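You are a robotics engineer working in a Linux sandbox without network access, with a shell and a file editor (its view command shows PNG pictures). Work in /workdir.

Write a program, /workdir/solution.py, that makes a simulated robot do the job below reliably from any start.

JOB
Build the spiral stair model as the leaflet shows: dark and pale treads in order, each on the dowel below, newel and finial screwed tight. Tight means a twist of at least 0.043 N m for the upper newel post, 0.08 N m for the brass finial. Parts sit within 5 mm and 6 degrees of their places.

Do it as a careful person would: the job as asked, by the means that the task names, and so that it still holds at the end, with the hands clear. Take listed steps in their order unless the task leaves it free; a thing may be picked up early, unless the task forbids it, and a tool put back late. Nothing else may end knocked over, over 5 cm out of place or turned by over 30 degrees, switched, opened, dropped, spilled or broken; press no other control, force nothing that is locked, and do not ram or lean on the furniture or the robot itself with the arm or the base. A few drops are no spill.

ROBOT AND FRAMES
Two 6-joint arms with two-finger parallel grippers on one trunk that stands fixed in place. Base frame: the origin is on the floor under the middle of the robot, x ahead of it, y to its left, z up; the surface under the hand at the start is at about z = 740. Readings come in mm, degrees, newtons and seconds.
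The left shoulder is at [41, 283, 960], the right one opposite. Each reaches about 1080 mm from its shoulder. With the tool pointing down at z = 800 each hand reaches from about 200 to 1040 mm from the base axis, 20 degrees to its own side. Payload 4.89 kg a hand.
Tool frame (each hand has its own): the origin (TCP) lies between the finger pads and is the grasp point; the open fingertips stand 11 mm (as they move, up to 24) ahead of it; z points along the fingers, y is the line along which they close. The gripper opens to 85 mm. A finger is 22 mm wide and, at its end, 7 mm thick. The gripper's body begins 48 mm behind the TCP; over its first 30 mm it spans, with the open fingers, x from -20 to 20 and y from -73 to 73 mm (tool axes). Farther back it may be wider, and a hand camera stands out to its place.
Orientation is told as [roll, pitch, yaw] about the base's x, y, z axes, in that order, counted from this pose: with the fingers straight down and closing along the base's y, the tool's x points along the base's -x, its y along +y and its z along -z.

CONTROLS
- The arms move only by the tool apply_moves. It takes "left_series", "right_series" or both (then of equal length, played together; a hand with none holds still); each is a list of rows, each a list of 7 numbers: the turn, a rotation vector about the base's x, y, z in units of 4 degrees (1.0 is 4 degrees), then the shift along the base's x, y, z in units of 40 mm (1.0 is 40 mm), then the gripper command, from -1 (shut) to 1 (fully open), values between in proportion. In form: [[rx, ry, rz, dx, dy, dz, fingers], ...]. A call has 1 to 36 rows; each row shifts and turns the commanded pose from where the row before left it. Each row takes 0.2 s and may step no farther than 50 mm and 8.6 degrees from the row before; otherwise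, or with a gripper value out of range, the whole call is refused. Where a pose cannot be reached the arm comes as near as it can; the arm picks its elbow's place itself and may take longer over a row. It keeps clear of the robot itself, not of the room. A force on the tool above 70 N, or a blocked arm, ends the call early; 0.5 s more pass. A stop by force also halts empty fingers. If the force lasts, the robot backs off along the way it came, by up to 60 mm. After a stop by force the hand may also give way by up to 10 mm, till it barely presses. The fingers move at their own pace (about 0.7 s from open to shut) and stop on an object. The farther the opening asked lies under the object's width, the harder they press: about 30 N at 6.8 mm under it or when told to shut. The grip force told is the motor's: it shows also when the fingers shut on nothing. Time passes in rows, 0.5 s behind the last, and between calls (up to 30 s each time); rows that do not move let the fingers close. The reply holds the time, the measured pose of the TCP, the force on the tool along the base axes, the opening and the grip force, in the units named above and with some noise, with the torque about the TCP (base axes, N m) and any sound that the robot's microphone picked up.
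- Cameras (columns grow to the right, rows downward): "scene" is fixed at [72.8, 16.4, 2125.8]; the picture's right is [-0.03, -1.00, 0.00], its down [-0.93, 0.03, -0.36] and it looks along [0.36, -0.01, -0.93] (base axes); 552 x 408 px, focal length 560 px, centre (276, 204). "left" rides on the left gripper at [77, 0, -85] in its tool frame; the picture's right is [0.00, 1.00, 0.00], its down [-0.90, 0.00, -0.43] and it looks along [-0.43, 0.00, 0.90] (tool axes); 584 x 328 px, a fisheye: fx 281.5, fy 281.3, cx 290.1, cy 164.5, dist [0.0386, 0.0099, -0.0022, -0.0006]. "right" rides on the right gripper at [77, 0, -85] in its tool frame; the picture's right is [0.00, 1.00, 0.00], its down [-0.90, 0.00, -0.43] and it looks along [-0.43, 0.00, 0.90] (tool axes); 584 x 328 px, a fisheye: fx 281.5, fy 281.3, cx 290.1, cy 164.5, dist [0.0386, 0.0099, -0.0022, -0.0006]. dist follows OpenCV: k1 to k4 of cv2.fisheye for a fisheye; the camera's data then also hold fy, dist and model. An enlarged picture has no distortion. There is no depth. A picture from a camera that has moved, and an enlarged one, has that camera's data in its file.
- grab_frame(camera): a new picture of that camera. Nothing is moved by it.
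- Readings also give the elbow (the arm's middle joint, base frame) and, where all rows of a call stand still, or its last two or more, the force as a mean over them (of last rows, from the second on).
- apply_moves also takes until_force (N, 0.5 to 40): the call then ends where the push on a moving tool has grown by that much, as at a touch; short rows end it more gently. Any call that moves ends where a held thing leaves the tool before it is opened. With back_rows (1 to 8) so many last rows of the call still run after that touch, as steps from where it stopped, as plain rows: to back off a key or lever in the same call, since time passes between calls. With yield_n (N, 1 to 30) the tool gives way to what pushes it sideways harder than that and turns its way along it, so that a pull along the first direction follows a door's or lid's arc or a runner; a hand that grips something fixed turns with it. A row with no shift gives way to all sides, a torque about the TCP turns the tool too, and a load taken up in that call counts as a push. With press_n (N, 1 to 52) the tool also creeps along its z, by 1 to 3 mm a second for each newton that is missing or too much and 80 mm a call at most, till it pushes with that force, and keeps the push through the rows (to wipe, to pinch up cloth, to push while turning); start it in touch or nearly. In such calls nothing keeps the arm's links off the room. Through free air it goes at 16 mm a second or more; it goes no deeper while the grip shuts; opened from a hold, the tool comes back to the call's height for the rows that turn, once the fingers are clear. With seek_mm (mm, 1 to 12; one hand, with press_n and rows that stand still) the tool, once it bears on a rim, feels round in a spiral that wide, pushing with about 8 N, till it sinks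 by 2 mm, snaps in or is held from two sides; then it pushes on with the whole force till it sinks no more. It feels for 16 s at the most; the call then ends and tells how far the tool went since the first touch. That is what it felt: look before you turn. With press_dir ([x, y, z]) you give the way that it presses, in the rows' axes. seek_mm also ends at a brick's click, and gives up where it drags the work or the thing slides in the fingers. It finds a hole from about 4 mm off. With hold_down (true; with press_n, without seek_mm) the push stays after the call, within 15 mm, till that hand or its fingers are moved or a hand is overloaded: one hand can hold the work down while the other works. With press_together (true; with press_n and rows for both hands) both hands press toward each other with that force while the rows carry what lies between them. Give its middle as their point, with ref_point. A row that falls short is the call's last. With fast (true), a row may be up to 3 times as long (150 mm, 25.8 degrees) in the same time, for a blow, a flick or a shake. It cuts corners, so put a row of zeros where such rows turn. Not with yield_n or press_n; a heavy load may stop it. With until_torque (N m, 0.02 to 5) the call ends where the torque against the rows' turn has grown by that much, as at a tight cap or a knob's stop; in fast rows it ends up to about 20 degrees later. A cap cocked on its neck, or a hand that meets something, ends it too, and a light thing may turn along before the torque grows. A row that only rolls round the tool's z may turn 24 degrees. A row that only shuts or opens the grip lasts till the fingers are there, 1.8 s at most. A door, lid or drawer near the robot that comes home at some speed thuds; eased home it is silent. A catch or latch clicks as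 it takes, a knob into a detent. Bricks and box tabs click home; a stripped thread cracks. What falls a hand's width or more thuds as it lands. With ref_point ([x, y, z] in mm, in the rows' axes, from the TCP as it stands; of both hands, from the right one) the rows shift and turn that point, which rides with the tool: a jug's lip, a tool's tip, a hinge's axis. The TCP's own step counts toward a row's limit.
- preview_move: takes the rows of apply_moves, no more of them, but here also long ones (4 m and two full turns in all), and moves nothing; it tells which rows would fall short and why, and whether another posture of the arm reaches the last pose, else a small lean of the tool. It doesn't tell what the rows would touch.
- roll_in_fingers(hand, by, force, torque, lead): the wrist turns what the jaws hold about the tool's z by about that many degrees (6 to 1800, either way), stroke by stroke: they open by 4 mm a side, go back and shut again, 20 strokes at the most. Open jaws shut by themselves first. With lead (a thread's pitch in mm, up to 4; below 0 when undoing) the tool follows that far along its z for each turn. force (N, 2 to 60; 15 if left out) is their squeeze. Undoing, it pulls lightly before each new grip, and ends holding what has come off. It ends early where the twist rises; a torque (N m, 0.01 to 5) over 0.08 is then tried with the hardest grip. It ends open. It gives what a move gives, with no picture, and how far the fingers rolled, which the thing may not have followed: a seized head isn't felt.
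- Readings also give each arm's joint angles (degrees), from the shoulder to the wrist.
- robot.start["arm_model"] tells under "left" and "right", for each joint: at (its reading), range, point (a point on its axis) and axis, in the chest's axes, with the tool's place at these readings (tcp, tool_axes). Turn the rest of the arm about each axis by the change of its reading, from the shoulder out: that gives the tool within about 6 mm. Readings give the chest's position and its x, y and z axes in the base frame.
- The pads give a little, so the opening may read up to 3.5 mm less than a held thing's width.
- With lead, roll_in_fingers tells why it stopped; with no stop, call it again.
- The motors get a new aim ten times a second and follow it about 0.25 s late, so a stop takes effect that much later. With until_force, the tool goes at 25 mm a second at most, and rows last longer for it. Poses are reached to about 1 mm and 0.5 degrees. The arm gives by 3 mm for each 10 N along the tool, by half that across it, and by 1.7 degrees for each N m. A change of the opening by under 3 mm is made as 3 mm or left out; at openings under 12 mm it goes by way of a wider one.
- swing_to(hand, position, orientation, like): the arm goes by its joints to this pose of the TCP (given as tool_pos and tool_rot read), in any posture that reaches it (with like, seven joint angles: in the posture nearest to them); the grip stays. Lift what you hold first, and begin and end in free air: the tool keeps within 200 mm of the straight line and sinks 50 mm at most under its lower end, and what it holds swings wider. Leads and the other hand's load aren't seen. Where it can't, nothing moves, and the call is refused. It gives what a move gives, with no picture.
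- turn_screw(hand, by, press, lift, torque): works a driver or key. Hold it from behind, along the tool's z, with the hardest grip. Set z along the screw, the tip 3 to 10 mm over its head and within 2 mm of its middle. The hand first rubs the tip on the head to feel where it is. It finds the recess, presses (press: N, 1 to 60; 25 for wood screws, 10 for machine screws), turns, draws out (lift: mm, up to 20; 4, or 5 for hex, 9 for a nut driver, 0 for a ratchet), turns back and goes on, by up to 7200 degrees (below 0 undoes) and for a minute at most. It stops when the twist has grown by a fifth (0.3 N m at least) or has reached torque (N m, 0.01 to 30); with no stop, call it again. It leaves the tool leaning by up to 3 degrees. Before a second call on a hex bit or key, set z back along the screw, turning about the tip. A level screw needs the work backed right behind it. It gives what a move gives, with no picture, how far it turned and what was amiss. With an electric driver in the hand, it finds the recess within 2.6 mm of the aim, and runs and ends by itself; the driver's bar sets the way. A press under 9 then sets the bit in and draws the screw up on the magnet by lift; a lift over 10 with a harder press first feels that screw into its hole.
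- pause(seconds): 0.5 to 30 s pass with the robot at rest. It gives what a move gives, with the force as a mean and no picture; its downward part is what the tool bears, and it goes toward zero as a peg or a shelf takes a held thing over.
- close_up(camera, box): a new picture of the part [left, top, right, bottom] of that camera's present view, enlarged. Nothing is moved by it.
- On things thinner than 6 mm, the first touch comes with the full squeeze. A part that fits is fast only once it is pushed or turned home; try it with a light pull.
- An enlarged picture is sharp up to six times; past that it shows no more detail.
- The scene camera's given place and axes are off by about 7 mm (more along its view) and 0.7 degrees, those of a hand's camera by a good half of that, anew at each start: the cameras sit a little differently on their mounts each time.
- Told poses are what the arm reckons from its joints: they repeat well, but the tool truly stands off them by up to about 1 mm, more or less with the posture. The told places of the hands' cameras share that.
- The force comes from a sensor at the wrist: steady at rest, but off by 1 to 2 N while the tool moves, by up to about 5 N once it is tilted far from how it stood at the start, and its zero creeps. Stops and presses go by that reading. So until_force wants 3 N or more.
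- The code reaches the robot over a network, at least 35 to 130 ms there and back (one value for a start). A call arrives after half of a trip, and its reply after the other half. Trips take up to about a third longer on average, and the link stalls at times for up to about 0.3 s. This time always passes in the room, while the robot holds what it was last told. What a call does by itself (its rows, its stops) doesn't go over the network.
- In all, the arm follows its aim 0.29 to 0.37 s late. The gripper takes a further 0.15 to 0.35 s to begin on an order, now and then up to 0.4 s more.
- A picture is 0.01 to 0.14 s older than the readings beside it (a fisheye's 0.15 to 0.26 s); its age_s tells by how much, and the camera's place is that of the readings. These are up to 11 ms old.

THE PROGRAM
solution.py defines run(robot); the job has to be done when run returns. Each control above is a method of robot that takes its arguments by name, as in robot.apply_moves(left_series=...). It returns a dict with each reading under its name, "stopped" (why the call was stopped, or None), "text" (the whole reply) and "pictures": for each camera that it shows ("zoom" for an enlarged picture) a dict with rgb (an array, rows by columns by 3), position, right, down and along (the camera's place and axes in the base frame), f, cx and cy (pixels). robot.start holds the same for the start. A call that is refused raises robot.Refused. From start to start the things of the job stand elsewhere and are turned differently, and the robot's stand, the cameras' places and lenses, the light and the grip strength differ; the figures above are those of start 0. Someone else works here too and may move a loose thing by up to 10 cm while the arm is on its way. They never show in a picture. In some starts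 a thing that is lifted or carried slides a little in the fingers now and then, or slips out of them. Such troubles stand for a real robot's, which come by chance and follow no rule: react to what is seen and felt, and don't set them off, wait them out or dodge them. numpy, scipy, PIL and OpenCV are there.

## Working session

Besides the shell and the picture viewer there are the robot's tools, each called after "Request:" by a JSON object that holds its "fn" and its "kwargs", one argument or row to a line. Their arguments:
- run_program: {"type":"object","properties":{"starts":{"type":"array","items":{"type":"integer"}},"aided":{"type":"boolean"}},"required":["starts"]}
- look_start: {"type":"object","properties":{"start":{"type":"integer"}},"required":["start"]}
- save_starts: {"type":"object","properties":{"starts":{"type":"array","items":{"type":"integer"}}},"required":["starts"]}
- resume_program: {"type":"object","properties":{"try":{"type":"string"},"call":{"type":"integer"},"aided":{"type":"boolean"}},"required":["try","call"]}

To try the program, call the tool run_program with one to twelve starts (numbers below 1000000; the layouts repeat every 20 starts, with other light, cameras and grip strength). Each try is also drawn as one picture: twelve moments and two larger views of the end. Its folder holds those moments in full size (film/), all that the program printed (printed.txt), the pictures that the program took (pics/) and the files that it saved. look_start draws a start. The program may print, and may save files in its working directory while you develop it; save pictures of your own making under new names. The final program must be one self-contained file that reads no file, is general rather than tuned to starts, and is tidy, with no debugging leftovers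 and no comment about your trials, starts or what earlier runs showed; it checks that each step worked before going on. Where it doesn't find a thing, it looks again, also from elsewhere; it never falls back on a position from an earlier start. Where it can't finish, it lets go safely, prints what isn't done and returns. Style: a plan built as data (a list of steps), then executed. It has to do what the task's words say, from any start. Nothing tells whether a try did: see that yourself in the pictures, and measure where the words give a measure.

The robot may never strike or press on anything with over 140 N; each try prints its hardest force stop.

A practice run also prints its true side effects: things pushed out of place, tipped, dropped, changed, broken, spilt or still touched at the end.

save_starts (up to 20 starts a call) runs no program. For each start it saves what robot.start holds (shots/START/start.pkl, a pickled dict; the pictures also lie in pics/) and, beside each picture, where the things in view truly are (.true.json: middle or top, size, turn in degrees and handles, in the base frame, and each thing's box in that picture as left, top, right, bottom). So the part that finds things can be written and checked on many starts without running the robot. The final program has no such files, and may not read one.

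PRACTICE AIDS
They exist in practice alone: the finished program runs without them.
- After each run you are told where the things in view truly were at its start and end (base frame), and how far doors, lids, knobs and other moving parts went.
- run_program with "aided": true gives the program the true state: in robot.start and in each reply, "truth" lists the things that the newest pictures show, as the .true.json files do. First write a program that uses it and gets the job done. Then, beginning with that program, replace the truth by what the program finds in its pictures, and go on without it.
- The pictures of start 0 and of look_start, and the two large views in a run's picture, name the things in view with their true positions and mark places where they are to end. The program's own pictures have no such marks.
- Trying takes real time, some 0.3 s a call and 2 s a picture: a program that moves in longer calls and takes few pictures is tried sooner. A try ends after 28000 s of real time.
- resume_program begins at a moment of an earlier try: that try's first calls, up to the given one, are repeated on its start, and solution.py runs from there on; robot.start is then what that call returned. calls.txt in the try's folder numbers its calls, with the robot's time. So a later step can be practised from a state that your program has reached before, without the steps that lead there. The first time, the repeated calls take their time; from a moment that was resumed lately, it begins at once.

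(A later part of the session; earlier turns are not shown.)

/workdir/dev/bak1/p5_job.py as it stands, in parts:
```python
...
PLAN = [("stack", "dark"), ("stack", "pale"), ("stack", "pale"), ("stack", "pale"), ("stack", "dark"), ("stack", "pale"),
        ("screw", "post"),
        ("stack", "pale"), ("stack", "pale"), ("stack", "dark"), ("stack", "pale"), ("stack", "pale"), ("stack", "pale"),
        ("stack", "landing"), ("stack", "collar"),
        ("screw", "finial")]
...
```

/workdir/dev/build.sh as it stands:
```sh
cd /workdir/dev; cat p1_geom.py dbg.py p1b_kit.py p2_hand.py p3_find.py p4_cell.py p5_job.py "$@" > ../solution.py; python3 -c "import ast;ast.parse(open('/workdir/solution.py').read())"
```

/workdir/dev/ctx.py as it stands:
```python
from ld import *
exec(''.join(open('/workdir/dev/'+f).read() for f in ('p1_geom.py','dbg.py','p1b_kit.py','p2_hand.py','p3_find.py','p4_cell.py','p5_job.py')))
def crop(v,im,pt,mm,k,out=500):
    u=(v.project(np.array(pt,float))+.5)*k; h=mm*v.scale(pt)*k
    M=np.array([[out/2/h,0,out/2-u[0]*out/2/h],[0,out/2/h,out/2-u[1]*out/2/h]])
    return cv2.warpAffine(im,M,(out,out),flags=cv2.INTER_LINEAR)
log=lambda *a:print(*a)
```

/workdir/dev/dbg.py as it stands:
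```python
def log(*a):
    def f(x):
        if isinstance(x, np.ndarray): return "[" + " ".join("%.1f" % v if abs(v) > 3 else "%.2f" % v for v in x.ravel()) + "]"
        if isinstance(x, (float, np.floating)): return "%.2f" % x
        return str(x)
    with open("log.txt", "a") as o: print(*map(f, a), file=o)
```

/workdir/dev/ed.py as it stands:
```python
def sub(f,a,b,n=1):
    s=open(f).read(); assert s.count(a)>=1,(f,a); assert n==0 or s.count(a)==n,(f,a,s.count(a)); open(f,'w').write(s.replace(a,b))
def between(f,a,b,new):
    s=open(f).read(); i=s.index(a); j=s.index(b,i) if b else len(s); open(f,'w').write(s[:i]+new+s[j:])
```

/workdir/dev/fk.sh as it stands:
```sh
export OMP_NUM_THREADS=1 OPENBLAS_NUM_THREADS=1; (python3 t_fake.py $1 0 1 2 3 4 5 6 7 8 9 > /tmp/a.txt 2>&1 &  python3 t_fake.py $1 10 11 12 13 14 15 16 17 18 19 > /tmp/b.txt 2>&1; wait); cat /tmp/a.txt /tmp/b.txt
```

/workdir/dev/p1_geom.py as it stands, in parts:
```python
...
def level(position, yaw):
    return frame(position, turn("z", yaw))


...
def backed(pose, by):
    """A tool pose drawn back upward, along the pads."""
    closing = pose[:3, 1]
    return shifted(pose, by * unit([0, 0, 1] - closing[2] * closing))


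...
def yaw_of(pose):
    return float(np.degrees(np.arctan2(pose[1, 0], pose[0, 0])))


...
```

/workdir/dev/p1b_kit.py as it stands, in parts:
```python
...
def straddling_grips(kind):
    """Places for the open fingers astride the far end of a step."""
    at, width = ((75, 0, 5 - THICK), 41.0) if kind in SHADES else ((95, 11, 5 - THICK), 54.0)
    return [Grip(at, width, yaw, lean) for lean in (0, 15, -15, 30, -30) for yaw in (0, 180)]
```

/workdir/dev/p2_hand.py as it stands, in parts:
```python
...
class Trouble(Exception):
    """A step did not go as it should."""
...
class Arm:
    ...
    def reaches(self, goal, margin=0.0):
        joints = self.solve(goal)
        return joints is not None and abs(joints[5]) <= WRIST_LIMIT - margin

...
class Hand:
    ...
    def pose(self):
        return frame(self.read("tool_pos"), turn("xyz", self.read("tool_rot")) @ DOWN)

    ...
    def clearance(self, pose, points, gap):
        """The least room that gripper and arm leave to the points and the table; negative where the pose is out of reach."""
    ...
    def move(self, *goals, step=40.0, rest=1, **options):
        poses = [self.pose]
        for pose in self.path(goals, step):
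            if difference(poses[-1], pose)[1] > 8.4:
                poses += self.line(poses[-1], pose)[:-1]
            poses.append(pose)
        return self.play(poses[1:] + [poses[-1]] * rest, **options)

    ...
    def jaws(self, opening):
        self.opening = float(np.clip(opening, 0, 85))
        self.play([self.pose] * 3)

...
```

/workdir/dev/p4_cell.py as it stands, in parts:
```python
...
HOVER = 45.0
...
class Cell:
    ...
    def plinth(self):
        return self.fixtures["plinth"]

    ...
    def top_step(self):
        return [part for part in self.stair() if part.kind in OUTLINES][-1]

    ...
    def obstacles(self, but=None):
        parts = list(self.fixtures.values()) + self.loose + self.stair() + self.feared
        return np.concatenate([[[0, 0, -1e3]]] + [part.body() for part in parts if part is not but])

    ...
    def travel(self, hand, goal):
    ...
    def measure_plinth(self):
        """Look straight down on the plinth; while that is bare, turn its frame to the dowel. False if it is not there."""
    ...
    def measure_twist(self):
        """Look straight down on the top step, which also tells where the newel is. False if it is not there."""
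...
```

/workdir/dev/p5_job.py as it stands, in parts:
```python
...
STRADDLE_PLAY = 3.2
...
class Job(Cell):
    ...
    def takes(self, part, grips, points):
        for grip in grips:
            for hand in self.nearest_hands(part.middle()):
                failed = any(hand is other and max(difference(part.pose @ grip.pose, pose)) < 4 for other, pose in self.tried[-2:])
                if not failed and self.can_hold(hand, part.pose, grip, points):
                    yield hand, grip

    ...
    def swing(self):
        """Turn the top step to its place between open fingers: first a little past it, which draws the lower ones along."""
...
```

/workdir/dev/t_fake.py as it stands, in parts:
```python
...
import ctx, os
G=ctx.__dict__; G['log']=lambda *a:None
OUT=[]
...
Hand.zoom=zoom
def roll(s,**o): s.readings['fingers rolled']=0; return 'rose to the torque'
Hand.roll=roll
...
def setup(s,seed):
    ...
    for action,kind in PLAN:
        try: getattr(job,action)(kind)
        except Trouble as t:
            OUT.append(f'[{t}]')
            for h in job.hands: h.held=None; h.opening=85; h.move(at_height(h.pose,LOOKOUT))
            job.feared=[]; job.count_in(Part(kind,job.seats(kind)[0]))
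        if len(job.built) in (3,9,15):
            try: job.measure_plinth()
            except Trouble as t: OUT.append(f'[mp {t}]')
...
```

```bash
cd /workdir/dev; python3 - <<'E'
from ed import *
sub('t_fake.py',"def roll(s,**o): s.readings['fingers rolled']=0; return 'rose to the torque'","N=[0]\ndef roll(s,**o): N[0]+=1; s.readings['fingers rolled']=0 if N[0]%2 else 2000; return 'rose to the torque'")
sub('t_fake.py',"""        try: getattr(job,action)(kind)
        except Trouble as t:
            OUT.append(f'[{t}]')
""","""        if action=='align': job.twist=7*(-1)**s/(1+(len(job.built)<9))
        try: getattr(job,action)(kind)
        except Trouble as t:
            OUT.append(f'[{t}]')
            if action=='align': continue
""")
sub('t_fake.py',"G['log']=lambda *a:None","G['log']=lambda *a:OUT.append('S'+a[1][0]+str(a[2][2])) if a[0]=='swing' else None")
sub('t_fake.py',"""            try: job.measure_plinth()""","""            try: job.measure_plinth(); job.measure_twist()""")
E
timeout 570 sh fk.sh 2
```

```text
0 | r32 l32 l32 r32 l32 r32 r0 Sr0 r44m(-20,42) l32 r0> l32 l32 r32(-20,-42) r32 l0 r0 l-30> r0 Sl0 30
1 | r32 l32 l32 r15 r32 l32 r0 Sr0 r48 r32 r32 r32 l15 r0> l32 l0 r0 r60> r0 Sl0 24
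2 | r32 l32 r32 r32 r15 r32 r0 Sl0 l48 r32 l32 r32(-20,42) l32 r32 l0 r0 r60> r0 Sl0 26
3 | r32 r32 l32 l32 l32 l32 r0 Sr0 r48 r30m(-20,42) l32 l32 l32 l32 l0 r0 r60> r0 Sl0 23
4 | l32 l32 r32 l32 r15 l32(-20,42) r0 Sr0 r48 r32 r32 r32 l32 r0> l32 l0 r0 r60> r0 Sr0 26
5 | l32 l32 l32 l32(-42,22) r32 r32 r0 Sr0 r48(-20,53) r30m(-20,42) l32(-42,-22) l32 l32 r15> l32 l0 r0(-20,42) r-30> r0 Sr0 22
6 | r32 l32 l32 l15 l32 r32 r0 Sl0 r44m(-20,53) l32 r30m(-20,42) l32 l32 r15> l32 l0 r0 r-30> r0 Sl0 25
7 | r32 l30m(-20,42) r32 r15 l0(-20,-42) r15(-20,42) r0 [the top step is out of reach] r44m(-20,53) l32 r44m(-20,53) l32 r32 r32 l12 r0 r60> r0 Sl0 25
8 | r32 l32 r32 r0 l15 r32 r0 Sr0 l48 r32 r32 l32 l32 r32 r0 r0 r60> r0 Sr0 24
9 | r32 r32 l32 l44m(-20,53) l32 r32 r0 Sr0 r44m(-20,53) r32 r32 l32 r32 l32 l0 l0 l-30> r0 Sl0 29
10 | r32 l32 l32 r32 r32 r15 r0 Sr0 r44m(-20,53) l32 l32 l32 r32 r32 l0 r0 r-30> r0 Sl0 20
11 | l32 l32 l30m(-20,42) r32 r15 r32 r0 Sr0 r44m(-20,42) r32(-20,42) l32 l32 r32 l32 l0 r0(-20,42) r0> r60> r0 Sl0 25
12 | r32 l32 r32 r32 r32 r32 r0 Sr0 r48 r30m(-20,42) l32(-20,-53) l32 r32 l32 l0 r0 r-30> l0 Sr0 23
13 | r32 l32 l32 r32 r32 r32 r0 Sl0 l44m(-20,53) l32 r32 r32 r0.0> r32 r32 l0 r0 r60> r0 Sr0 22
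14 | r32 l32 l30m(-20,42) l32 r15 r32 r0 Sr0 r48 r32 l0> r30m(-20,42) r30m(-20,42) r15 l32 l0 r0 r60> r0 Sl0 21
15 | r32 l32 r32 r15m(-20,42) r32 l32 r0 Sr0 r48 r32 l32 l32(-20,42) r32 l32(-20,-42) l0 r0 r25> r-30> r0 Sr0 25
16 r15> | r32 l32 r32 r32 r32 r30m(0,60) r0 Sr0 l48 r32 l30m(-20,42) l30m(-20,42) r32 r32(-20,42) l0(-20,-42) r-15> r0 r-30> r0 Sr0 22
17 | l32 l32 l32 l32 l32 r15 r0 Sl0 r44m(-20,42) r30m(-20,42) l32 r30m(-20,42) l32 r32 l0 r0 r60> r0 Sl0 21
18 | r32 r30m(-20,42) r32 r32 r32 r32 r0 Sr0 r48 r32(-20,42) l30m(-20,42) l30m(-20,42) r-30> r15 l32 l12 r15 r0> l-30> r0 Sr0 25
19 | r32 l32 r32 l32 l32 l32 r0 Sr0 r44m(-20,-42) r32 r32 r32 r15 r30> r15 l0 r0 r60> r0 Sl0 21
```

```bash
cd /workdir/dev; python3 - <<'E'
from ed import *
between('p5_job.py','    def swing(self):','    # ---- second tries','''    def swing(self):
        """Turn the top step to its place between open fingers, by way of a little past it, which draws the lower ones along.

        False if it is out of reach.
        """
        top, side = self.top_step(), np.sign(self.twist)
        angles = np.array([self.twist, -self.twist / 3 - side * STRADDLE_PLAY, side * STRADDLE_PLAY, 0]) - self.twist
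        for hand, grip in self.takes(top, straddling_grips(top.kind), self.obstacles()):
            start, *poses = [top.pose @ level((0, 0, 0), angle) @ grip.pose for angle in angles]
            if all(hand.arm.reaches(pose, 2.0) for pose in poses):
                hand.jaws(grip.opening)
                self.travel(hand, backed(start, HOVER))
                if not (hand.move(start, step=4, until_force=6) or hand.move(*poses, step=2, rest=2, until_force=8)):
                    self.twist = 0.0
                log("swing", hand.side, grip.name, angles, self.twist)
                hand.move(backed(hand.pose, HOVER), step=8)
                return True
        return False

    def align(self, _):
        """Bring the steps back into line where screwing has made them creep round."""
        self.measure_plinth()
        for swings_left in (2, 1, 0):
            if not self.measure_twist():
                raise Trouble("the top step is not where it was")
            if abs(self.twist) < 1.5 or not swings_left or not self.swing():
                break
        if abs(self.twist) > 4.5:
            raise Trouble("the steps do not come into line")

''')
E
sh build.sh x_run.py; cat > t20.py <<'E'
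from t_fake import *
job=setup(7,2); print(job.plinth.pose[:3,3],yaw_of(job.plinth.pose))
for a,k in PLAN[:7]: getattr(job,a)(k)
top=job.top_step(); print(yaw_of(top.pose)); pts=job.obstacles()
for g in straddling_grips('pale'):
    print(g.name,[(h.arm.reaches(backed(top.pose@g.pose,r),4),round(h.clearance(backed(top.pose@g.pose,r),pts,g.opening),1)) for h in job.hands for r in (0,45)])
E
python3 t20.py
```

```text
[792.44406168 -90.81173028 764.        ] -91.61179782892093
28.388202171079076
(75, 0, 0) [(False, -1.0), (False, -1.0), (np.True_, 0.0), (np.True_, 0.0)]
(75, 180, 0) [(False, -1.0), (False, -1.0), (np.True_, 5.6), (np.True_, 19.1)]
(75, 0, 15) [(False, -1.0), (False, -1.0), (False, -1.0), (False, -1.0)]
(75, 180, 15) [(np.True_, np.float64(-15.1)), (np.True_, 0.0), (np.True_, np.float64(-15.1)), (np.True_, 0.0)]
(75, 0, -15) [(np.True_, np.float64(-15.1)), (np.True_, 1.6), (np.True_, np.float64(-15.1)), (np.True_, 1.6)]
(75, 180, -15) [(False, -1.0), (False, -1.0), (False, -1.0), (False, -1.0)]
(75, 0, 30) [(False, -1.0), (False, -1.0), (False, -1.0), (False, -1.0)]
(75, 180, 30) [(np.True_, np.float64(-39.1)), (np.True_, 0.0), (np.True_, np.float64(-39.1)), (np.True_, 0.0)]
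(75, 0, -30) [(np.True_, np.float64(-39.1)), (np.True_, 0.0), (np.True_, np.float64(-39.1)), (np.True_, 0.0)]
(75, 180, -30) [(False, -1.0), (False, -1.0), (False, -1.0), (False, -1.0)]
```

Request:
{"fn": "run_program", "kwargs": {
  "starts": [150,151,152,153,154,155,156,157,158,159,160,161]
}}

```text
start 150: the program ran to its end; ended at 1730 s after 738 calls; force stops 0; side effects: none; picture: runs/026_start150/film.png
truly, at the start (base frame, mm): stair model plinth middle [582.0, -54.0, 810.0], turned -95.0 degrees; dark stair tread middle [586.0, 343.0, 751.0], turned -91.0 degrees; pale stair tread middle [618.0, 170.0, 751.0], turned -89.0 degrees; pale stair tread middle [797.0, -132.0, 751.0], turned -37.0 degrees; pale stair tread middle [419.0, 141.0, 751.0], turned -90.0 degrees; dark stair tread middle [532.0, -273.0, 751.0], turned -92.0 degrees; pale stair tread middle [740.0, 233.0, 751.0], turned -11.0 degrees; pale stair tread middle [653.0, -230.0, 751.0], turned -47.0 degrees; pale stair tread middle [687.0, 343.0, 751.0], turned 3.0 degrees; dark stair tread middle [434.0, -266.0, 751.0], turned 66.0 degrees; pale stair tread middle [911.0, -332.0, 751.0], turned 94.0 degrees; pale stair tread middle [448.0, 325.0, 751.0], turned -27.0 degrees; pale stair tread middle [654.0, -416.0, 751.0], turned -76.0 degrees; stair landing middle [759.0, 99.0, 769.0], turned 102.0 degrees; brass collar middle [555.0, -493.0, 746.0], turned 101.0 degrees; upper newel post middle [770.0, -200.0, 807.0], turned -90.0 degrees
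truly, at the end (base frame, mm): stair model plinth middle [582.0, -54.0, 810.0], turned -95.0 degrees; dark stair tread middle [620.0, -49.0, 902.0], turned 7.0 degrees; pale stair tread middle [555.0, -80.0, 807.0], turned -135.0 degrees; pale stair tread middle [568.0, -89.0, 823.0], turned -112.0 degrees; pale stair tread middle [599.0, -88.0, 855.0], turned -64.0 degrees; dark stair tread middle [584.0, -92.0, 839.0], turned -88.0 degrees; pale stair tread middle [619.0, -65.0, 886.0], turned -17.0 degrees; pale stair tread middle [546.0, -67.0, 791.0], turned -160.0 degrees; pale stair tread middle [604.0, -23.0, 934.0], turned 54.0 degrees; dark stair tread middle [545.0, -51.0, 775.0], turned 175.0 degrees; pale stair tread middle [590.0, -16.0, 950.0], turned 79.0 degrees; pale stair tread middle [615.0, -34.0, 918.0], turned 31.0 degrees; pale stair tread middle [611.0, -79.0, 870.0], turned -41.0 degrees; stair landing middle [561.0, -7.0, 983.0], turned 102.0 degrees; brass collar middle [582.0, -54.0, 978.0], turned 19.0 degrees; upper newel post middle [582.0, -54.0, 934.0], turned -86.0 degrees
the dark part is not where it was; looking again
the dark part slipped out; looking again
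the pale part slipped out; looking again
the finial part slipped out; looking again

start 151: the program ran to its end; ended at 1602 s after 575 calls; force stops 0; side effects: none; picture: runs/026_start151/film.png
truly, at the start (base frame, mm): stair model plinth middle [614.0, 59.0, 810.0], turned -87.0 degrees; dark stair tread middle [547.0, 331.0, 751.0], turned 95.0 degrees; pale stair tread middle [423.0, 360.0, 751.0], turned -47.0 degrees; pale stair tread middle [775.0, -197.0, 751.0], turned 79.0 degrees; pale stair tread middle [684.0, 234.0, 751.0], turned 76.0 degrees; dark stair tread middle [636.0, -160.0, 751.0], turned 160.0 degrees; pale stair tread middle [666.0, 418.0, 751.0], turned 165.0 degrees; pale stair tread middle [631.0, -268.0, 751.0], turned -89.0 degrees; pale stair tread middle [608.0, 252.0, 751.0], turned 90.0 degrees; dark stair tread middle [422.0, -47.0, 751.0], turned -173.0 degrees; pale stair tread middle [860.0, -65.0, 751.0], turned -100.0 degrees; pale stair tread middle [434.0, 241.0, 751.0], turned -175.0 degrees; pale stair tread middle [548.0, -306.0, 751.0], turned 102.0 degrees; stair landing middle [764.0, 240.0, 769.0], turned 89.0 degrees; brass collar middle [959.0, -240.0, 746.0], turned -180.0 degrees; upper newel post middle [770.0, -100.0, 807.0], turned -90.0 degrees
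truly, at the end (base frame, mm): stair model plinth middle [614.0, 59.0, 810.0], turned -87.0 degrees; dark stair tread middle [651.0, 68.0, 902.0], turned 14.0 degrees; pale stair tread middle [644.0, 82.0, 918.0], turned 38.0 degrees; pale stair tread middle [645.0, 37.0, 871.0], turned -33.0 degrees; pale stair tread middle [580.0, 41.0, 791.0], turned -152.0 degrees; dark stair tread middle [576.0, 57.0, 775.0], turned -177.0 degrees; pale stair tread middle [632.0, 92.0, 934.0], turned 62.0 degrees; pale stair tread middle [651.0, 52.0, 886.0], turned -10.0 degrees; pale stair tread middle [590.0, 29.0, 807.0], turned -128.0 degrees; dark stair tread middle [620.0, 21.0, 839.0], turned -80.0 degrees; pale stair tread middle [634.0, 27.0, 855.0], turned -57.0 degrees; pale stair tread middle [604.0, 22.0, 823.0], turned -104.0 degrees; pale stair tread middle [617.0, 97.0, 950.0], turned 86.0 degrees; stair landing middle [586.0, 102.0, 983.0], turned 110.0 degrees; brass collar middle [614.0, 59.0, 978.0], turned 38.0 degrees; upper newel post middle [614.0, 59.0, 934.0], turned -86.0 degrees

start 152: the program ran to its end; ended at 1558 s after 622 calls; force stops 0; side effects: none; picture: runs/026_start152/film.png
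truly, at the start (base frame, mm): stair model plinth middle [622.0, -115.0, 810.0], turned -90.0 degrees; dark stair tread middle [626.0, 227.0, 751.0], turned 92.0 degrees; pale stair tread middle [460.0, -1.0, 751.0], turned -99.0 degrees; pale stair tread middle [589.0, -329.0, 751.0], turned -41.0 degrees; pale stair tread middle [798.0, -109.0, 751.0], turned -9.0 degrees; dark stair tread middle [456.0, -387.0, 751.0], turned -92.0 degrees; pale stair tread middle [720.0, 268.0, 751.0], turned -49.0 degrees; pale stair tread middle [658.0, -475.0, 751.0], turned -67.0 degrees; pale stair tread middle [608.0, 43.0, 751.0], turned -177.0 degrees; dark stair tread middle [428.0, -145.0, 751.0], turned -86.0 degrees; pale stair tread middle [760.0, -452.0, 751.0], turned -88.0 degrees; pale stair tread middle [526.0, 269.0, 751.0], turned 117.0 degrees; pale stair tread middle [923.0, -179.0, 751.0], turned 84.0 degrees; stair landing middle [745.0, 91.0, 769.0], turned 93.0 degrees; brass collar middle [538.0, -417.0, 746.0], turned -100.0 degrees; upper newel post middle [770.0, -250.0, 807.0], turned -90.0 degrees
truly, at the end (base frame, mm): stair model plinth middle [622.0, -115.0, 810.0], turned -90.0 degrees; dark stair tread middle [660.0, -108.0, 902.0], turned 11.0 degrees; pale stair tread middle [611.0, -151.0, 823.0], turned -108.0 degrees; pale stair tread middle [641.0, -148.0, 855.0], turned -60.0 degrees; pale stair tread middle [597.0, -143.0, 807.0], turned -132.0 degrees; dark stair tread middle [626.0, -153.0, 839.0], turned -84.0 degrees; pale stair tread middle [642.0, -82.0, 934.0], turned 58.0 degrees; pale stair tread middle [654.0, -93.0, 918.0], turned 35.0 degrees; pale stair tread middle [587.0, -130.0, 791.0], turned -156.0 degrees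; dark stair tread middle [584.0, -115.0, 775.0], turned 179.0 degrees; pale stair tread middle [659.0, -123.0, 886.0], turned -13.0 degrees; pale stair tread middle [627.0, -77.0, 950.0], turned 82.0 degrees; pale stair tread middle [652.0, -138.0, 871.0], turned -37.0 degrees; stair landing middle [597.0, -70.0, 983.0], turned 106.0 degrees; brass collar middle [622.0, -115.0, 978.0], turned 168.0 degrees; upper newel post middle [622.0, -115.0, 934.0], turned -87.0 degrees
the pale part is not where it was; looking again

start 153: the program ran to its end; ended at 1850 s after 846 calls; force stops 0; side effects: none; picture: runs/026_start153/film.png
truly, at the start (base frame, mm): stair model plinth middle [573.0, -3.0, 810.0], turned 95.0 degrees; dark stair tread middle [455.0, 188.0, 751.0], turned 85.0 degrees; pale stair tread middle [593.0, 172.0, 751.0], turned 87.0 degrees; pale stair tread middle [738.0, -221.0, 751.0], turned -94.0 degrees; pale stair tread middle [734.0, -21.0, 751.0], turned 86.0 degrees; dark stair tread middle [581.0, -422.0, 751.0], turned 106.0 degrees; pale stair tread middle [738.0, 436.0, 751.0], turned 108.0 degrees; pale stair tread middle [811.0, 27.0, 751.0], turned -77.0 degrees; pale stair tread middle [725.0, 121.0, 751.0], turned 98.0 degrees; dark stair tread middle [589.0, -194.0, 751.0], turned 120.0 degrees; pale stair tread middle [903.0, -331.0, 751.0], turned -73.0 degrees; pale stair tread middle [532.0, 362.0, 751.0], turned 84.0 degrees; pale stair tread middle [630.0, -300.0, 751.0], turned 4.0 degrees; stair landing middle [777.0, 267.0, 769.0], turned 103.0 degrees; brass collar middle [739.0, -398.0, 746.0], turned 16.0 degrees; upper newel post middle [820.0, -150.0, 807.0], turned -90.0 degrees
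truly, at the end (base frame, mm): stair model plinth middle [573.0, -3.0, 810.0], turned 95.0 degrees; dark stair tread middle [565.0, 34.0, 839.0], turned 102.0 degrees; pale stair tread middle [595.0, 28.0, 807.0], turned 54.0 degrees; pale stair tread middle [540.0, 16.0, 870.0], turned 150.0 degrees; pale stair tread middle [606.0, 16.0, 791.0], turned 29.0 degrees; dark stair tread middle [536.0, -14.0, 902.0], turned -162.0 degrees; pale stair tread middle [557.0, -37.0, 934.0], turned -115.0 degrees; pale stair tread middle [550.0, 28.0, 855.0], turned 126.0 degrees; pale stair tread middle [581.0, 34.0, 823.0], turned 78.0 degrees; dark stair tread middle [611.0, 0.0, 775.0], turned 4.0 degrees; pale stair tread middle [572.0, -41.0, 950.0], turned -91.0 degrees; pale stair tread middle [544.0, -28.0, 918.0], turned -139.0 degrees; pale stair tread middle [535.0, 1.0, 886.0], turned 174.0 degrees; stair landing middle [603.0, -45.0, 983.0], turned -67.0 degrees; brass collar middle [573.0, -3.0, 978.0], turned -167.0 degrees; upper newel post middle [573.0, -3.0, 934.0], turned -87.0 degrees
the pale part is not where it was; looking again
no finial part is to be had; looking again
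no finial part is to be had; looking again
no finial part is to be had; looking again
no finial part is to be had; looking again
no finial part is to be had; looking again
no finial part is to be had; looking again
no finial part is to be had; looking again
no finial part is to be had; looking again
gave up at 15

start 154: the program ran to its end; ended at 1909 s after 768 calls; force stops 0; side effects: none; picture: runs/026_start154/film.png
truly, at the start (base frame, mm): stair model plinth middle [681.0, 42.0, 810.0], turned -95.0 degrees; dark stair tread middle [703.0, 395.0, 751.0], turned 77.0 degrees; pale stair tread middle [470.0, 110.0, 751.0], turned 144.0 degrees; pale stair tread middle [686.0, -191.0, 751.0], turned 46.0 degrees; pale stair tread middle [677.0, 229.0, 751.0], turned 85.0 degrees; dark stair tread middle [379.0, -211.0, 751.0], turned 153.0 degrees; pale stair tread middle [368.0, 155.0, 751.0], turned -86.0 degrees; pale stair tread middle [679.0, -326.0, 751.0], turned -71.0 degrees; pale stair tread middle [526.0, 257.0, 751.0], turned 122.0 degrees; dark stair tread middle [497.0, -77.0, 751.0], turned 135.0 degrees; pale stair tread middle [849.0, 8.0, 751.0], turned 68.0 degrees; pale stair tread middle [447.0, 405.0, 751.0], turned -82.0 degrees; pale stair tread middle [884.0, -172.0, 751.0], turned 4.0 degrees; stair landing middle [754.0, 245.0, 769.0], turned 90.0 degrees; brass collar middle [807.0, -349.0, 746.0], turned 55.0 degrees; upper newel post middle [770.0, -100.0, 807.0], turned -90.0 degrees
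truly, at the end (base frame, mm): stair model plinth middle [681.0, 42.0, 810.0], turned -95.0 degrees; dark stair tread middle [682.0, 4.0, 839.0], turned -88.0 degrees; pale stair tread middle [667.0, 7.0, 823.0], turned -112.0 degrees; pale stair tread middle [697.0, 8.0, 855.0], turned -65.0 degrees; pale stair tread middle [653.0, 16.0, 807.0], turned -136.0 degrees; dark stair tread middle [719.0, 46.0, 902.0], turned 6.0 degrees; pale stair tread middle [717.0, 31.0, 886.0], turned -18.0 degrees; pale stair tread middle [689.0, 80.0, 950.0], turned 78.0 degrees; pale stair tread middle [709.0, 17.0, 871.0], turned -41.0 degrees; dark stair tread middle [643.0, 46.0, 775.0], turned 175.0 degrees; pale stair tread middle [645.0, 30.0, 791.0], turned -161.0 degrees; pale stair tread middle [714.0, 61.0, 918.0], turned 30.0 degrees; pale stair tread middle [703.0, 73.0, 934.0], turned 54.0 degrees; stair landing middle [659.0, 89.0, 983.0], turned 102.0 degrees; brass collar middle [681.0, 42.0, 978.0], turned -36.0 degrees; upper newel post middle [681.0, 42.0, 934.0], turned -87.0 degrees
the dark part is not where it was; looking again
the dark part is not where it was; looking again
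the pale part slipped out; looking again
the pale part slipped out; looking again

start 155: the program ran to its end; ended at 1528 s after 584 calls; force stops 0; side effects: none; picture: runs/026_start155/film.png
truly, at the start (base frame, mm): stair model plinth middle [563.0, -62.0, 810.0], turned -178.0 degrees; dark stair tread middle [588.0, 314.0, 751.0], turned 89.0 degrees; pale stair tread middle [462.0, 208.0, 751.0], turned 93.0 degrees; pale stair tread middle [661.0, -215.0, 751.0], turned -162.0 degrees; pale stair tread middle [739.0, -48.0, 751.0], turned -45.0 degrees; dark stair tread middle [415.0, -392.0, 751.0], turned 125.0 degrees; pale stair tread middle [680.0, 287.0, 751.0], turned -106.0 degrees; pale stair tread middle [778.0, -416.0, 751.0], turned 61.0 degrees; pale stair tread middle [573.0, 124.0, 751.0], turned -175.0 degrees; dark stair tread middle [483.0, -239.0, 751.0], turned 123.0 degrees; pale stair tread middle [872.0, -217.0, 751.0], turned -139.0 degrees; pale stair tread middle [457.0, 342.0, 751.0], turned 143.0 degrees; pale stair tread middle [642.0, -334.0, 751.0], turned -120.0 degrees; stair landing middle [745.0, 132.0, 769.0], turned 95.0 degrees; brass collar middle [721.0, -289.0, 746.0], turned -133.0 degrees; upper newel post middle [770.0, -200.0, 807.0], turned -90.0 degrees
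truly, at the end (base frame, mm): stair model plinth middle [563.0, -62.0, 810.0], turned -178.0 degrees; dark stair tread middle [573.0, -99.0, 902.0], turned -75.0 degrees; pale stair tread middle [543.0, -94.0, 871.0], turned -122.0 degrees; pale stair tread middle [526.0, -53.0, 823.0], turned 166.0 degrees; pale stair tread middle [546.0, -28.0, 791.0], turned 117.0 degrees; dark stair tread middle [525.0, -69.0, 839.0], turned -170.0 degrees; pale stair tread middle [587.0, -92.0, 918.0], turned -51.0 degrees; pale stair tread middle [597.0, -80.0, 934.0], turned -28.0 degrees; pale stair tread middle [533.0, -38.0, 807.0], turned 141.0 degrees; dark stair tread middle [561.0, -24.0, 775.0], turned 92.0 degrees; pale stair tread middle [557.0, -100.0, 886.0], turned -99.0 degrees; pale stair tread middle [601.0, -65.0, 950.0], turned -4.0 degrees; pale stair tread middle [531.0, -83.0, 855.0], turned -146.0 degrees; stair landing middle [607.0, -35.0, 983.0], turned 20.0 degrees; brass collar middle [563.0, -62.0, 978.0], turned 170.0 degrees; upper newel post middle [563.0, -62.0, 934.0], turned -89.0 degrees

start 156: the program ran to its end; ended at 2068 s after 852 calls; force stops 0; side effects: none; picture: runs/026_start156/film.png
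truly, at the start (base frame, mm): stair model plinth middle [726.0, -85.0, 810.0], turned 168.0 degrees; dark stair tread middle [714.0, 273.0, 751.0], turned 82.0 degrees; pale stair tread middle [639.0, 175.0, 751.0], turned -87.0 degrees; pale stair tread middle [958.0, -47.0, 751.0], turned 171.0 degrees; pale stair tread middle [813.0, 269.0, 751.0], turned 73.0 degrees; dark stair tread middle [470.0, -314.0, 751.0], turned -88.0 degrees; pale stair tread middle [483.0, 148.0, 751.0], turned -86.0 degrees; pale stair tread middle [838.0, -359.0, 751.0], turned 99.0 degrees; pale stair tread middle [750.0, 129.0, 751.0], turned 101.0 degrees; dark stair tread middle [514.0, -54.0, 751.0], turned -149.0 degrees; pale stair tread middle [960.0, -165.0, 751.0], turned 176.0 degrees; pale stair tread middle [491.0, 322.0, 751.0], turned -14.0 degrees; pale stair tread middle [617.0, -305.0, 751.0], turned 59.0 degrees; stair landing middle [849.0, 118.0, 769.0], turned -84.0 degrees; brass collar middle [786.0, -245.0, 746.0], turned -146.0 degrees; upper newel post middle [870.0, -200.0, 807.0], turned -90.0 degrees
truly, at the end (base frame, mm): stair model plinth middle [726.0, -85.0, 810.0], turned 168.0 degrees; dark stair tread middle [726.0, -123.0, 902.0], turned -90.0 degrees; pale stair tread middle [690.0, -97.0, 855.0], turned -161.0 degrees; pale stair tread middle [711.0, -120.0, 886.0], turned -114.0 degrees; pale stair tread middle [741.0, -120.0, 918.0], turned -66.0 degrees; dark stair tread middle [688.0, -82.0, 839.0], turned 175.0 degrees; pale stair tread middle [698.0, -111.0, 871.0], turned -138.0 degrees; pale stair tread middle [693.0, -67.0, 823.0], turned 151.0 degrees; pale stair tread middle [718.0, -48.0, 791.0], turned 102.0 degrees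; dark stair tread middle [734.0, -48.0, 775.0], turned 77.0 degrees; pale stair tread middle [762.0, -97.0, 950.0], turned -18.0 degrees; pale stair tread middle [754.0, -111.0, 934.0], turned -42.0 degrees; pale stair tread middle [703.0, -55.0, 807.0], turned 127.0 degrees; stair landing middle [775.0, -69.0, 983.0], turned 6.0 degrees; brass collar middle [726.0, -85.0, 978.0], turned 123.0 degrees; upper newel post middle [726.0, -85.0, 934.0], turned -89.0 degrees
the pale part has shifted in the fingers; looking again
the pale part has shifted in the fingers; looking again
the pale part has shifted in the fingers; looking again
the pale part is not where it was; looking again

start 157: the program ran to its end; ended at 1532 s after 569 calls; force stops 0; side effects: none; picture: runs/026_start157/film.png
truly, at the start (base frame, mm): stair model plinth middle [636.0, 40.0, 810.0], turned -78.0 degrees; dark stair tread middle [564.0, 405.0, 751.0], turned 91.0 degrees; pale stair tread middle [392.0, -47.0, 751.0], turned -134.0 degrees; pale stair tread middle [854.0, -39.0, 751.0], turned -165.0 degrees; pale stair tread middle [683.0, 243.0, 751.0], turned 80.0 degrees; dark stair tread middle [500.0, -188.0, 751.0], turned -167.0 degrees; pale stair tread middle [661.0, 438.0, 751.0], turned -51.0 degrees; pale stair tread middle [927.0, -219.0, 751.0], turned -47.0 degrees; pale stair tread middle [574.0, 243.0, 751.0], turned 101.0 degrees; dark stair tread middle [667.0, -176.0, 751.0], turned 56.0 degrees; pale stair tread middle [741.0, -299.0, 751.0], turned 138.0 degrees; pale stair tread middle [406.0, 254.0, 751.0], turned 83.0 degrees; pale stair tread middle [354.0, -300.0, 751.0], turned 53.0 degrees; stair landing middle [764.0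, 240.0, 769.0], turned 92.0 degrees; brass collar middle [758.0, -189.0, 746.0], turned 124.0 degrees; upper newel post middle [770.0, -100.0, 807.0], turned -90.0 degrees
truly, at the end (base frame, mm): stair model plinth middle [636.0, 40.0, 810.0], turned -78.0 degrees; dark stair tread middle [671.0, 56.0, 902.0], turned 24.0 degrees; pale stair tread middle [662.0, 12.0, 855.0], turned -47.0 degrees; pale stair tread middle [633.0, 2.0, 823.0], turned -94.0 degrees; pale stair tread middle [606.0, 17.0, 791.0], turned -144.0 degrees; dark stair tread middle [649.0, 4.0, 839.0], turned -70.0 degrees; pale stair tread middle [662.0, 68.0, 918.0], turned 48.0 degrees; pale stair tread middle [648.0, 76.0, 934.0], turned 72.0 degrees; pale stair tread middle [618.0, 7.0, 807.0], turned -119.0 degrees; dark stair tread middle [600.0, 32.0, 775.0], turned -168.0 degrees; pale stair tread middle [675.0, 40.0, 886.0], turned 0.0 degrees; pale stair tread middle [671.0, 25.0, 871.0], turned -23.0 degrees; pale stair tread middle [632.0, 78.0, 950.0], turned 96.0 degrees; stair landing middle [602.0, 78.0, 983.0], turned 120.0 degrees; brass collar middle [636.0, 40.0, 978.0], turned -68.0 degrees; upper newel post middle [636.0, 40.0, 934.0], turned -89.0 degrees

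start 158: the program ran to its end; ended at 1691 s after 657 calls; force stops 0; side effects: none; picture: runs/026_start158/film.png
truly, at the start (base frame, mm): stair model plinth middle [705.0, -93.0, 810.0], turned -87.0 degrees; dark stair tread middle [725.0, 237.0, 751.0], turned 92.0 degrees; pale stair tread middle [500.0, -55.0, 751.0], turned 128.0 degrees; pale stair tread middle [1004.0, -303.0, 751.0], turned 11.0 degrees; pale stair tread middle [531.0, 45.0, 751.0], turned 1.0 degrees; dark stair tread middle [649.0, -530.0, 751.0], turned 39.0 degrees; pale stair tread middle [820.0, 274.0, 751.0], turned 137.0 degrees; pale stair tread middle [804.0, -458.0, 751.0], turned -37.0 degrees; pale stair tread middle [652.0, 105.0, 751.0], turned 79.0 degrees; dark stair tread middle [484.0, -247.0, 751.0], turned -103.0 degrees; pale stair tread middle [824.0, -332.0, 751.0], turned -48.0 degrees; pale stair tread middle [553.0, 223.0, 751.0], turned -117.0 degrees; pale stair tread middle [564.0, -254.0, 751.0], turned 93.0 degrees; stair landing middle [816.0, 109.0, 769.0], turned 71.0 degrees; brass collar middle [985.0, -118.0, 746.0], turned -64.0 degrees; upper newel post middle [870.0, -250.0, 807.0], turned -90.0 degrees
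truly, at the end (base frame, mm): stair model plinth middle [705.0, -93.0, 810.0], turned -87.0 degrees; dark stair tread middle [712.0, -130.0, 839.0], turned -79.0 degrees; pale stair tread middle [681.0, -123.0, 807.0], turned -128.0 degrees; pale stair tread middle [737.0, -113.0, 871.0], turned -32.0 degrees; pale stair tread middle [726.0, -124.0, 855.0], turned -56.0 degrees; dark stair tread middle [742.0, -83.0, 902.0], turned 15.0 degrees; pale stair tread middle [707.0, -55.0, 950.0], turned 87.0 degrees; pale stair tread middle [723.0, -59.0, 934.0], turned 63.0 degrees; pale stair tread middle [671.0, -110.0, 791.0], turned -153.0 degrees; dark stair tread middle [667.0, -95.0, 775.0], turned -177.0 degrees; pale stair tread middle [743.0, -98.0, 886.0], turned -8.0 degrees; pale stair tread middle [735.0, -69.0, 918.0], turned 39.0 degrees; pale stair tread middle [696.0, -130.0, 823.0], turned -104.0 degrees; stair landing middle [677.0, -50.0, 983.0], turned 111.0 degrees; brass collar middle [705.0, -93.0, 978.0], turned 85.0 degrees; upper newel post middle [705.0, -93.0, 934.0], turned -62.0 degrees
the right hand was stopped on its way; looking again
the finial part slipped out; looking again

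start 159: the program ran to its end; ended at 1493 s after 593 calls; force stops 0; side effects: none; picture: runs/026_start159/film.png
truly, at the start (base frame, mm): stair model plinth middle [673.0, -39.0, 810.0], turned -171.0 degrees; dark stair tread middle [632.0, 283.0, 751.0], turned 88.0 degrees; pale stair tread middle [455.0, -6.0, 751.0], turned -67.0 degrees; pale stair tread middle [901.0, -136.0, 751.0], turned 43.0 degrees; pale stair tread middle [745.0, 196.0, 751.0], turned -46.0 degrees; dark stair tread middle [508.0, -425.0, 751.0], turned 62.0 degrees; pale stair tread middle [563.0, 232.0, 751.0], turned -88.0 degrees; pale stair tread middle [852.0, -314.0, 751.0], turned -7.0 degrees; pale stair tread middle [633.0, 144.0, 751.0], turned -90.0 degrees; dark stair tread middle [541.0, -258.0, 751.0], turned 73.0 degrees; pale stair tread middle [711.0, -222.0, 751.0], turned -100.0 degrees; pale stair tread middle [479.0, 403.0, 751.0], turned -148.0 degrees; pale stair tread middle [720.0, -398.0, 751.0], turned 140.0 degrees; stair landing middle [710.0, 338.0, 769.0], turned 98.0 degrees; brass collar middle [481.0, -166.0, 746.0], turned 62.0 degrees; upper newel post middle [770.0, -200.0, 807.0], turned -90.0 degrees
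truly, at the end (base frame, mm): stair model plinth middle [673.0, -39.0, 810.0], turned -171.0 degrees; dark stair tread middle [636.0, -50.0, 839.0], turned -164.0 degrees; pale stair tread middle [641.0, -19.0, 807.0], turned 148.0 degrees; pale stair tread middle [644.0, -64.0, 855.0], turned -140.0 degrees; pale stair tread middle [635.0, -34.0, 823.0], turned 172.0 degrees; dark stair tread middle [687.0, -75.0, 902.0], turned -69.0 degrees; pale stair tread middle [656.0, -73.0, 870.0], turned -117.0 degrees; pale stair tread middle [671.0, -77.0, 886.0], turned -93.0 degrees; pale stair tread middle [652.0, -7.0, 791.0], turned 123.0 degrees; dark stair tread middle [667.0, -2.0, 775.0], turned 98.0 degrees; pale stair tread middle [711.0, -37.0, 950.0], turned 3.0 degrees; pale stair tread middle [708.0, -53.0, 934.0], turned -21.0 degrees; pale stair tread middle [700.0, -66.0, 918.0], turned -45.0 degrees; stair landing middle [713.0, -7.0, 983.0], turned 27.0 degrees; brass collar middle [673.0, -39.0, 978.0], turned 9.0 degrees; upper newel post middle [673.0, -39.0, 934.0], turned -86.0 degrees

start 160: the program ran to its end; ended at 1539 s after 582 calls; force stops 0; side effects: none; picture: runs/026_start160/film.png
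truly, at the start (base frame, mm): stair model plinth middle [652.0, 3.0, 810.0], turned -88.0 degrees; dark stair tread middle [585.0, 314.0, 751.0], turned 118.0 degrees; pale stair tread middle [476.0, -60.0, 751.0], turned 68.0 degrees; pale stair tread middle [702.0, -232.0, 751.0], turned 172.0 degrees; pale stair tread middle [427.0, 89.0, 751.0], turned 103.0 degrees; dark stair tread middle [607.0, -360.0, 751.0], turned -90.0 degrees; pale stair tread middle [699.0, 357.0, 751.0], turned 130.0 degrees; pale stair tread middle [726.0, -329.0, 751.0], turned 38.0 degrees; pale stair tread middle [918.0, -62.0, 751.0], turned -115.0 degrees; dark stair tread middle [597.0, -227.0, 751.0], turned -101.0 degrees; pale stair tread middle [880.0, -248.0, 751.0], turned 132.0 degrees; pale stair tread middle [558.0, 168.0, 751.0], turned 21.0 degrees; pale stair tread middle [426.0, -213.0, 751.0], turned -42.0 degrees; stair landing middle [815.0, 113.0, 769.0], turned -91.0 degrees; brass collar middle [710.0, -143.0, 746.0], turned -166.0 degrees; upper newel post middle [820.0, -150.0, 807.0], turned -90.0 degrees
truly, at the end (base frame, mm): stair model plinth middle [652.0, 3.0, 810.0], turned -88.0 degrees; dark stair tread middle [658.0, -34.0, 839.0], turned -81.0 degrees; pale stair tread middle [618.0, -14.0, 791.0], turned -153.0 degrees; pale stair tread middle [642.0, -34.0, 823.0], turned -105.0 degrees; pale stair tread middle [672.0, -29.0, 855.0], turned -58.0 degrees; dark stair tread middle [689.0, 12.0, 902.0], turned 13.0 degrees; pale stair tread middle [655.0, 41.0, 950.0], turned 85.0 degrees; pale stair tread middle [682.0, 26.0, 918.0], turned 37.0 degrees; pale stair tread middle [683.0, -18.0, 871.0], turned -34.0 degrees; dark stair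 tread middle [614.0, 2.0, 775.0], turned -178.0 degrees; pale stair tread middle [671.0, 37.0, 934.0], turned 61.0 degrees; pale stair tread middle [628.0, -26.0, 807.0], turned -129.0 degrees; pale stair tread middle [689.0, -4.0, 886.0], turned -10.0 degrees; stair landing middle [625.0, 47.0, 983.0], turned 109.0 degrees; brass collar middle [652.0, 3.0, 978.0], turned 104.0 degrees; upper newel post middle [652.0, 3.0, 934.0], turned -87.0 degrees

start 161: the program ran to its end; ended at 1595 s after 635 calls; force stops 0; side effects: none; picture: runs/026_start161/film.png
truly, at the start (base frame, mm): stair model plinth middle [609.0, -2.0, 810.0], turned -97.0 degrees; dark stair tread middle [624.0, 308.0, 751.0], turned -180.0 degrees; pale stair tread middle [404.0, -113.0, 751.0], turned -84.0 degrees; pale stair tread middle [711.0, -342.0, 751.0], turned -88.0 degrees; pale stair tread middle [758.0, 278.0, 751.0], turned -87.0 degrees; dark stair tread middle [582.0, -237.0, 751.0], turned 67.0 degrees; pale stair tread middle [519.0, 182.0, 751.0], turned 156.0 degrees; pale stair tread middle [798.0, -44.0, 751.0], turned -17.0 degrees; pale stair tread middle [645.0, 180.0, 751.0], turned 113.0 degrees; dark stair tread middle [390.0, -295.0, 751.0], turned -93.0 degrees; pale stair tread middle [673.0, -185.0, 751.0], turned -77.0 degrees; pale stair tread middle [364.0, 400.0, 751.0], turned -118.0 degrees; pale stair tread middle [865.0, -157.0, 751.0], turned -41.0 degrees; stair landing middle [776.0, 81.0, 769.0], turned -82.0 degrees; brass collar middle [788.0, -392.0, 746.0], turned -38.0 degrees; upper newel post middle [770.0, -150.0, 807.0], turned -90.0 degrees
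truly, at the end (base frame, mm): stair model plinth middle [609.0, -2.0, 810.0], turned -97.0 degrees; dark stair tread middle [609.0, -40.0, 839.0], turned -89.0 degrees; pale stair tread middle [637.0, -28.0, 871.0], turned -42.0 degrees; pale stair tread middle [632.0, 28.0, 934.0], turned 53.0 degrees; pale stair tread middle [642.0, 16.0, 918.0], turned 29.0 degrees; dark stair tread middle [572.0, 3.0, 775.0], turned 172.0 degrees; pale stair tread middle [624.0, -37.0, 855.0], turned -66.0 degrees; pale stair tread middle [581.0, -27.0, 807.0], turned -138.0 degrees; pale stair tread middle [573.0, -13.0, 791.0], turned -163.0 degrees; dark stair tread middle [647.0, 1.0, 902.0], turned 5.0 degrees; pale stair tread middle [594.0, -37.0, 823.0], turned -114.0 degrees; pale stair tread middle [617.0, 35.0, 950.0], turned 77.0 degrees; pale stair tread middle [645.0, -14.0, 886.0], turned -19.0 degrees; stair landing middle [588.0, 45.0, 983.0], turned 101.0 degrees; brass collar middle [609.0, -2.0, 978.0], turned -130.0 degrees; upper newel post middle [609.0, -2.0, 934.0], turned -86.0 degrees
the pale part slipped out; looking again
the pale part slipped out; looking again
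```

```bash
cd /workdir/runs; grep -E "^brass|^stock|make way" 026_start153/log.txt | cut -c1-150 | head -20; sed -n '/== state 15/,$p' 026_start153/log.txt | cut -c1-150 | head -30; grep -h -E "^swing|plinth by (landing|pale)" 026*/log.txt | cut -c1-120 | tail -50
```

```text
stock pa pa pa pa pa da pa pa pa pa da da la po br br
stock pa pa pa pa pa pa pa da pa pa da da la po br br
brass collar [737.6 -398.7 751.8] [0.00 -0.00 1.00] 1.00
brass finial [826.8 -115.5 751.2] [0.87 0.49 0.02] 0.98
make way finial False
stock pa la br br
brass collar [737.5 -398.6 752.0] [0.00 -0.00 1.00] 1.00
brass finial [827.0 -115.1 751.2] [0.87 0.50 0.03] 0.99
make way finial False
stock br
brass finial [827.3 -115.2 751.2] [0.87 0.49 0.03] 0.99
make way finial False
stock br
brass finial [827.1 -115.3 751.2] [0.87 0.49 0.03] 0.99
make way finial False
stock br
brass finial [827.1 -115.2 751.2] [0.87 0.49 0.03] 0.99
make way finial False
stock br
brass finial [827.2 -115.3 751.2] [0.87 0.49 0.03] 0.99
== state 15 t 1272.70 call 539
!! TROUBLE no finial part is to be had t 1272.70
stock br
plinth by landing [0.83 -0.74 -1.21] -0.49 0.87 twist was 0.70
brass finial [827.3 -115.2 751.2] [0.87 0.49 0.03] 0.99
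make way finial False
!! TROUBLE no finial part is to be had t 1327.30
stock br
plinth by landing [0.66 -0.52 -1.22] -0.02 0.86 twist was 0.21
brass finial [827.1 -115.3 751.2] [0.87 0.49 0.03] 0.99
make way finial False
!! TROUBLE no finial part is to be had t 1412.80
stock br
plinth by landing [-0.97 0.32 -1.26] -0.10 0.84 twist was 0.19
brass finial [827.1 -115.2 751.2] [0.87 0.49 0.03] 0.99
make way finial False
!! TROUBLE no finial part is to be had t 1497.90
stock br
plinth by landing [-0.78 -0.17 -1.39] 0.04 0.83 twist was 0.09
brass finial [827.2 -115.3 751.2] [0.87 0.49 0.03] 0.99
make way finial False
!! TROUBLE no finial part is to be had t 1583.30
stock br
plinth by landing [-0.11 0.13 -1.56] -0.06 0.87 twist was 0.13
brass finial [827.1 -115.2 751.2] [0.87 0.49 0.03] 0.99
make way finial False
!! TROUBLE no finial part is to be had t 1669.00
stock br
plinth by landing [-0.26 0.12 -1.37] 0.06 0.86 twist was 0.07
brass finial [827.2 -115.3 751.2] [0.87 0.50 0.03] 0.99
plinth by landing [-0.11 0.13 -1.56] -0.06 0.87 twist was 0.13
plinth by landing [-0.26 0.12 -1.37] 0.06 0.86 twist was 0.07
plinth by landing [-0.43 -0.54 -1.39] 0.06 0.87 twist was 0.13
plinth by pale [-0.44 -0.08 -0.84] 2.06 0.92 twist was 0.00
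swing left (75, 180, 0) [0.00 -5.9 1.14 -2.06] 0.00
plinth by pale [-0.07 -0.00 -0.69] 0.28 0.88 twist was 0.00
plinth by pale [0.24 -0.92 -1.58] -0.03 0.90 twist was 0.28
plinth by pale [-0.63 0.81 -0.38] -0.21 0.94 twist was 0.25
plinth by pale [-0.29 -0.11 -1.24] -0.29 0.93 twist was 0.13
plinth by landing [-0.00 -0.20 -0.81] 2.11 0.78 twist was -0.16
swing left (95, 0, 0) [0.00 -5.8 1.25 -1.95] 0.00
plinth by landing [0.34 0.18 -1.08] -0.04 0.87 twist was 0.00
plinth by pale [-0.52 1.79 -0.65] 1.29 0.87 twist was 0.00
plinth by landing [0.21 -0.17 -0.65] 0.35 0.81 twist was 1.29
swing right (95, 0, 0) [0.00 -5.4 1.56 -1.64] 0.00
plinth by landing [0.01 -0.02 -0.71] -0.11 0.80 twist was 0.00
plinth by pale [1.64 0.75 1.43] 0.18 0.94 twist was 0.00
plinth by pale [1.85 0.78 0.34] 0.25 0.92 twist was 0.18
plinth by pale [0.78 1.24 0.16] -0.16 0.94 twist was 0.43
plinth by pale [1.02 1.08 -0.52] 0.14 0.95 twist was 0.27
plinth by pale [0.20 0.14 -0.30] 2.20 0.86 twist was 0.41
swing right (75, 180, 0) [0.00 -6.7 0.58 -2.62] 0.00
plinth by pale [0.23 -0.00 -0.28] -0.66 0.87 twist was 0.00
plinth by landing [0.51 -1.22 -1.64] 5.43 0.90 twist was -0.66
swing right (95, 0, 0) [0.00 -9.6 -1.57 -4.8] 0.00
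plinth by landing [-0.30 0.35 -1.14] 0.48 0.92 twist was 0.00
plinth by pale [-1.08 0.07 -1.32] 2.14 0.93 twist was 0.00
swing left (75, 180, 0) [0.00 -6.1 1.06 -2.14] 0.00
plinth by pale [0.05 -0.04 -1.19] 0.53 0.88 twist was 0.00
plinth by landing [-1.01 0.01 -0.47] 4.76 0.78 twist was 0.53
swing left (95, 0, 0) [0.00 -10.2 -2.08 -5.3] 0.00
plinth by landing [0.17 0.20 -1.33] 0.22 0.91 twist was 0.00
plinth by pale [-1.31 0.13 -0.95] 1.48 0.94 twist was 0.00
plinth by landing [0.87 -1.40 -1.07] -0.01 0.94 twist was 1.48
plinth by landing [1.30 -0.50 -0.89] -0.77 0.91 twist was 1.47
plinth by pale [-0.17 -0.09 -0.58] 1.62 0.81 twist was 0.00
swing right (75, 180, 0) [0.00 -5.4 1.58 -1.62] 0.00
plinth by pale [0.12 -0.25 -0.20] -0.08 0.82 twist was 0.00
plinth by landing [-0.80 -0.67 -0.71] 8.33 0.76 twist was -0.08
swing left (95, 0, 0) [0.00 -14.2 -5.1 -8.3] 0.00
plinth by landing [-0.23 0.83 -0.71] 0.18 0.75 twist was 0.00
plinth by pale [-0.06 -1.50 -1.03] 1.79 0.89 twist was 0.00
swing right (75, 180, 0) [0.00 -5.6 1.41 -1.79] 0.00
plinth by pale [-0.30 0.12 -0.85] -0.38 0.94 twist was 0.00
plinth by landing [0.74 -0.07 -1.02] 0.08 0.93 twist was -0.38
plinth by pale [-1.12 0.42 -1.08] 1.12 0.92 twist was 0.00
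plinth by pale [0.37 -1.79 -1.35] 0.06 0.90 twist was 1.39
plinth by landing [1.55 -2.32 -0.21] 2.91 0.73 twist was 1.45
swing left (95, 0, 0) [0.00 -9.0 -1.16 -4.4] 0.00
plinth by landing [0.09 0.16 -1.04] 0.74 0.89 twist was 0.00
```

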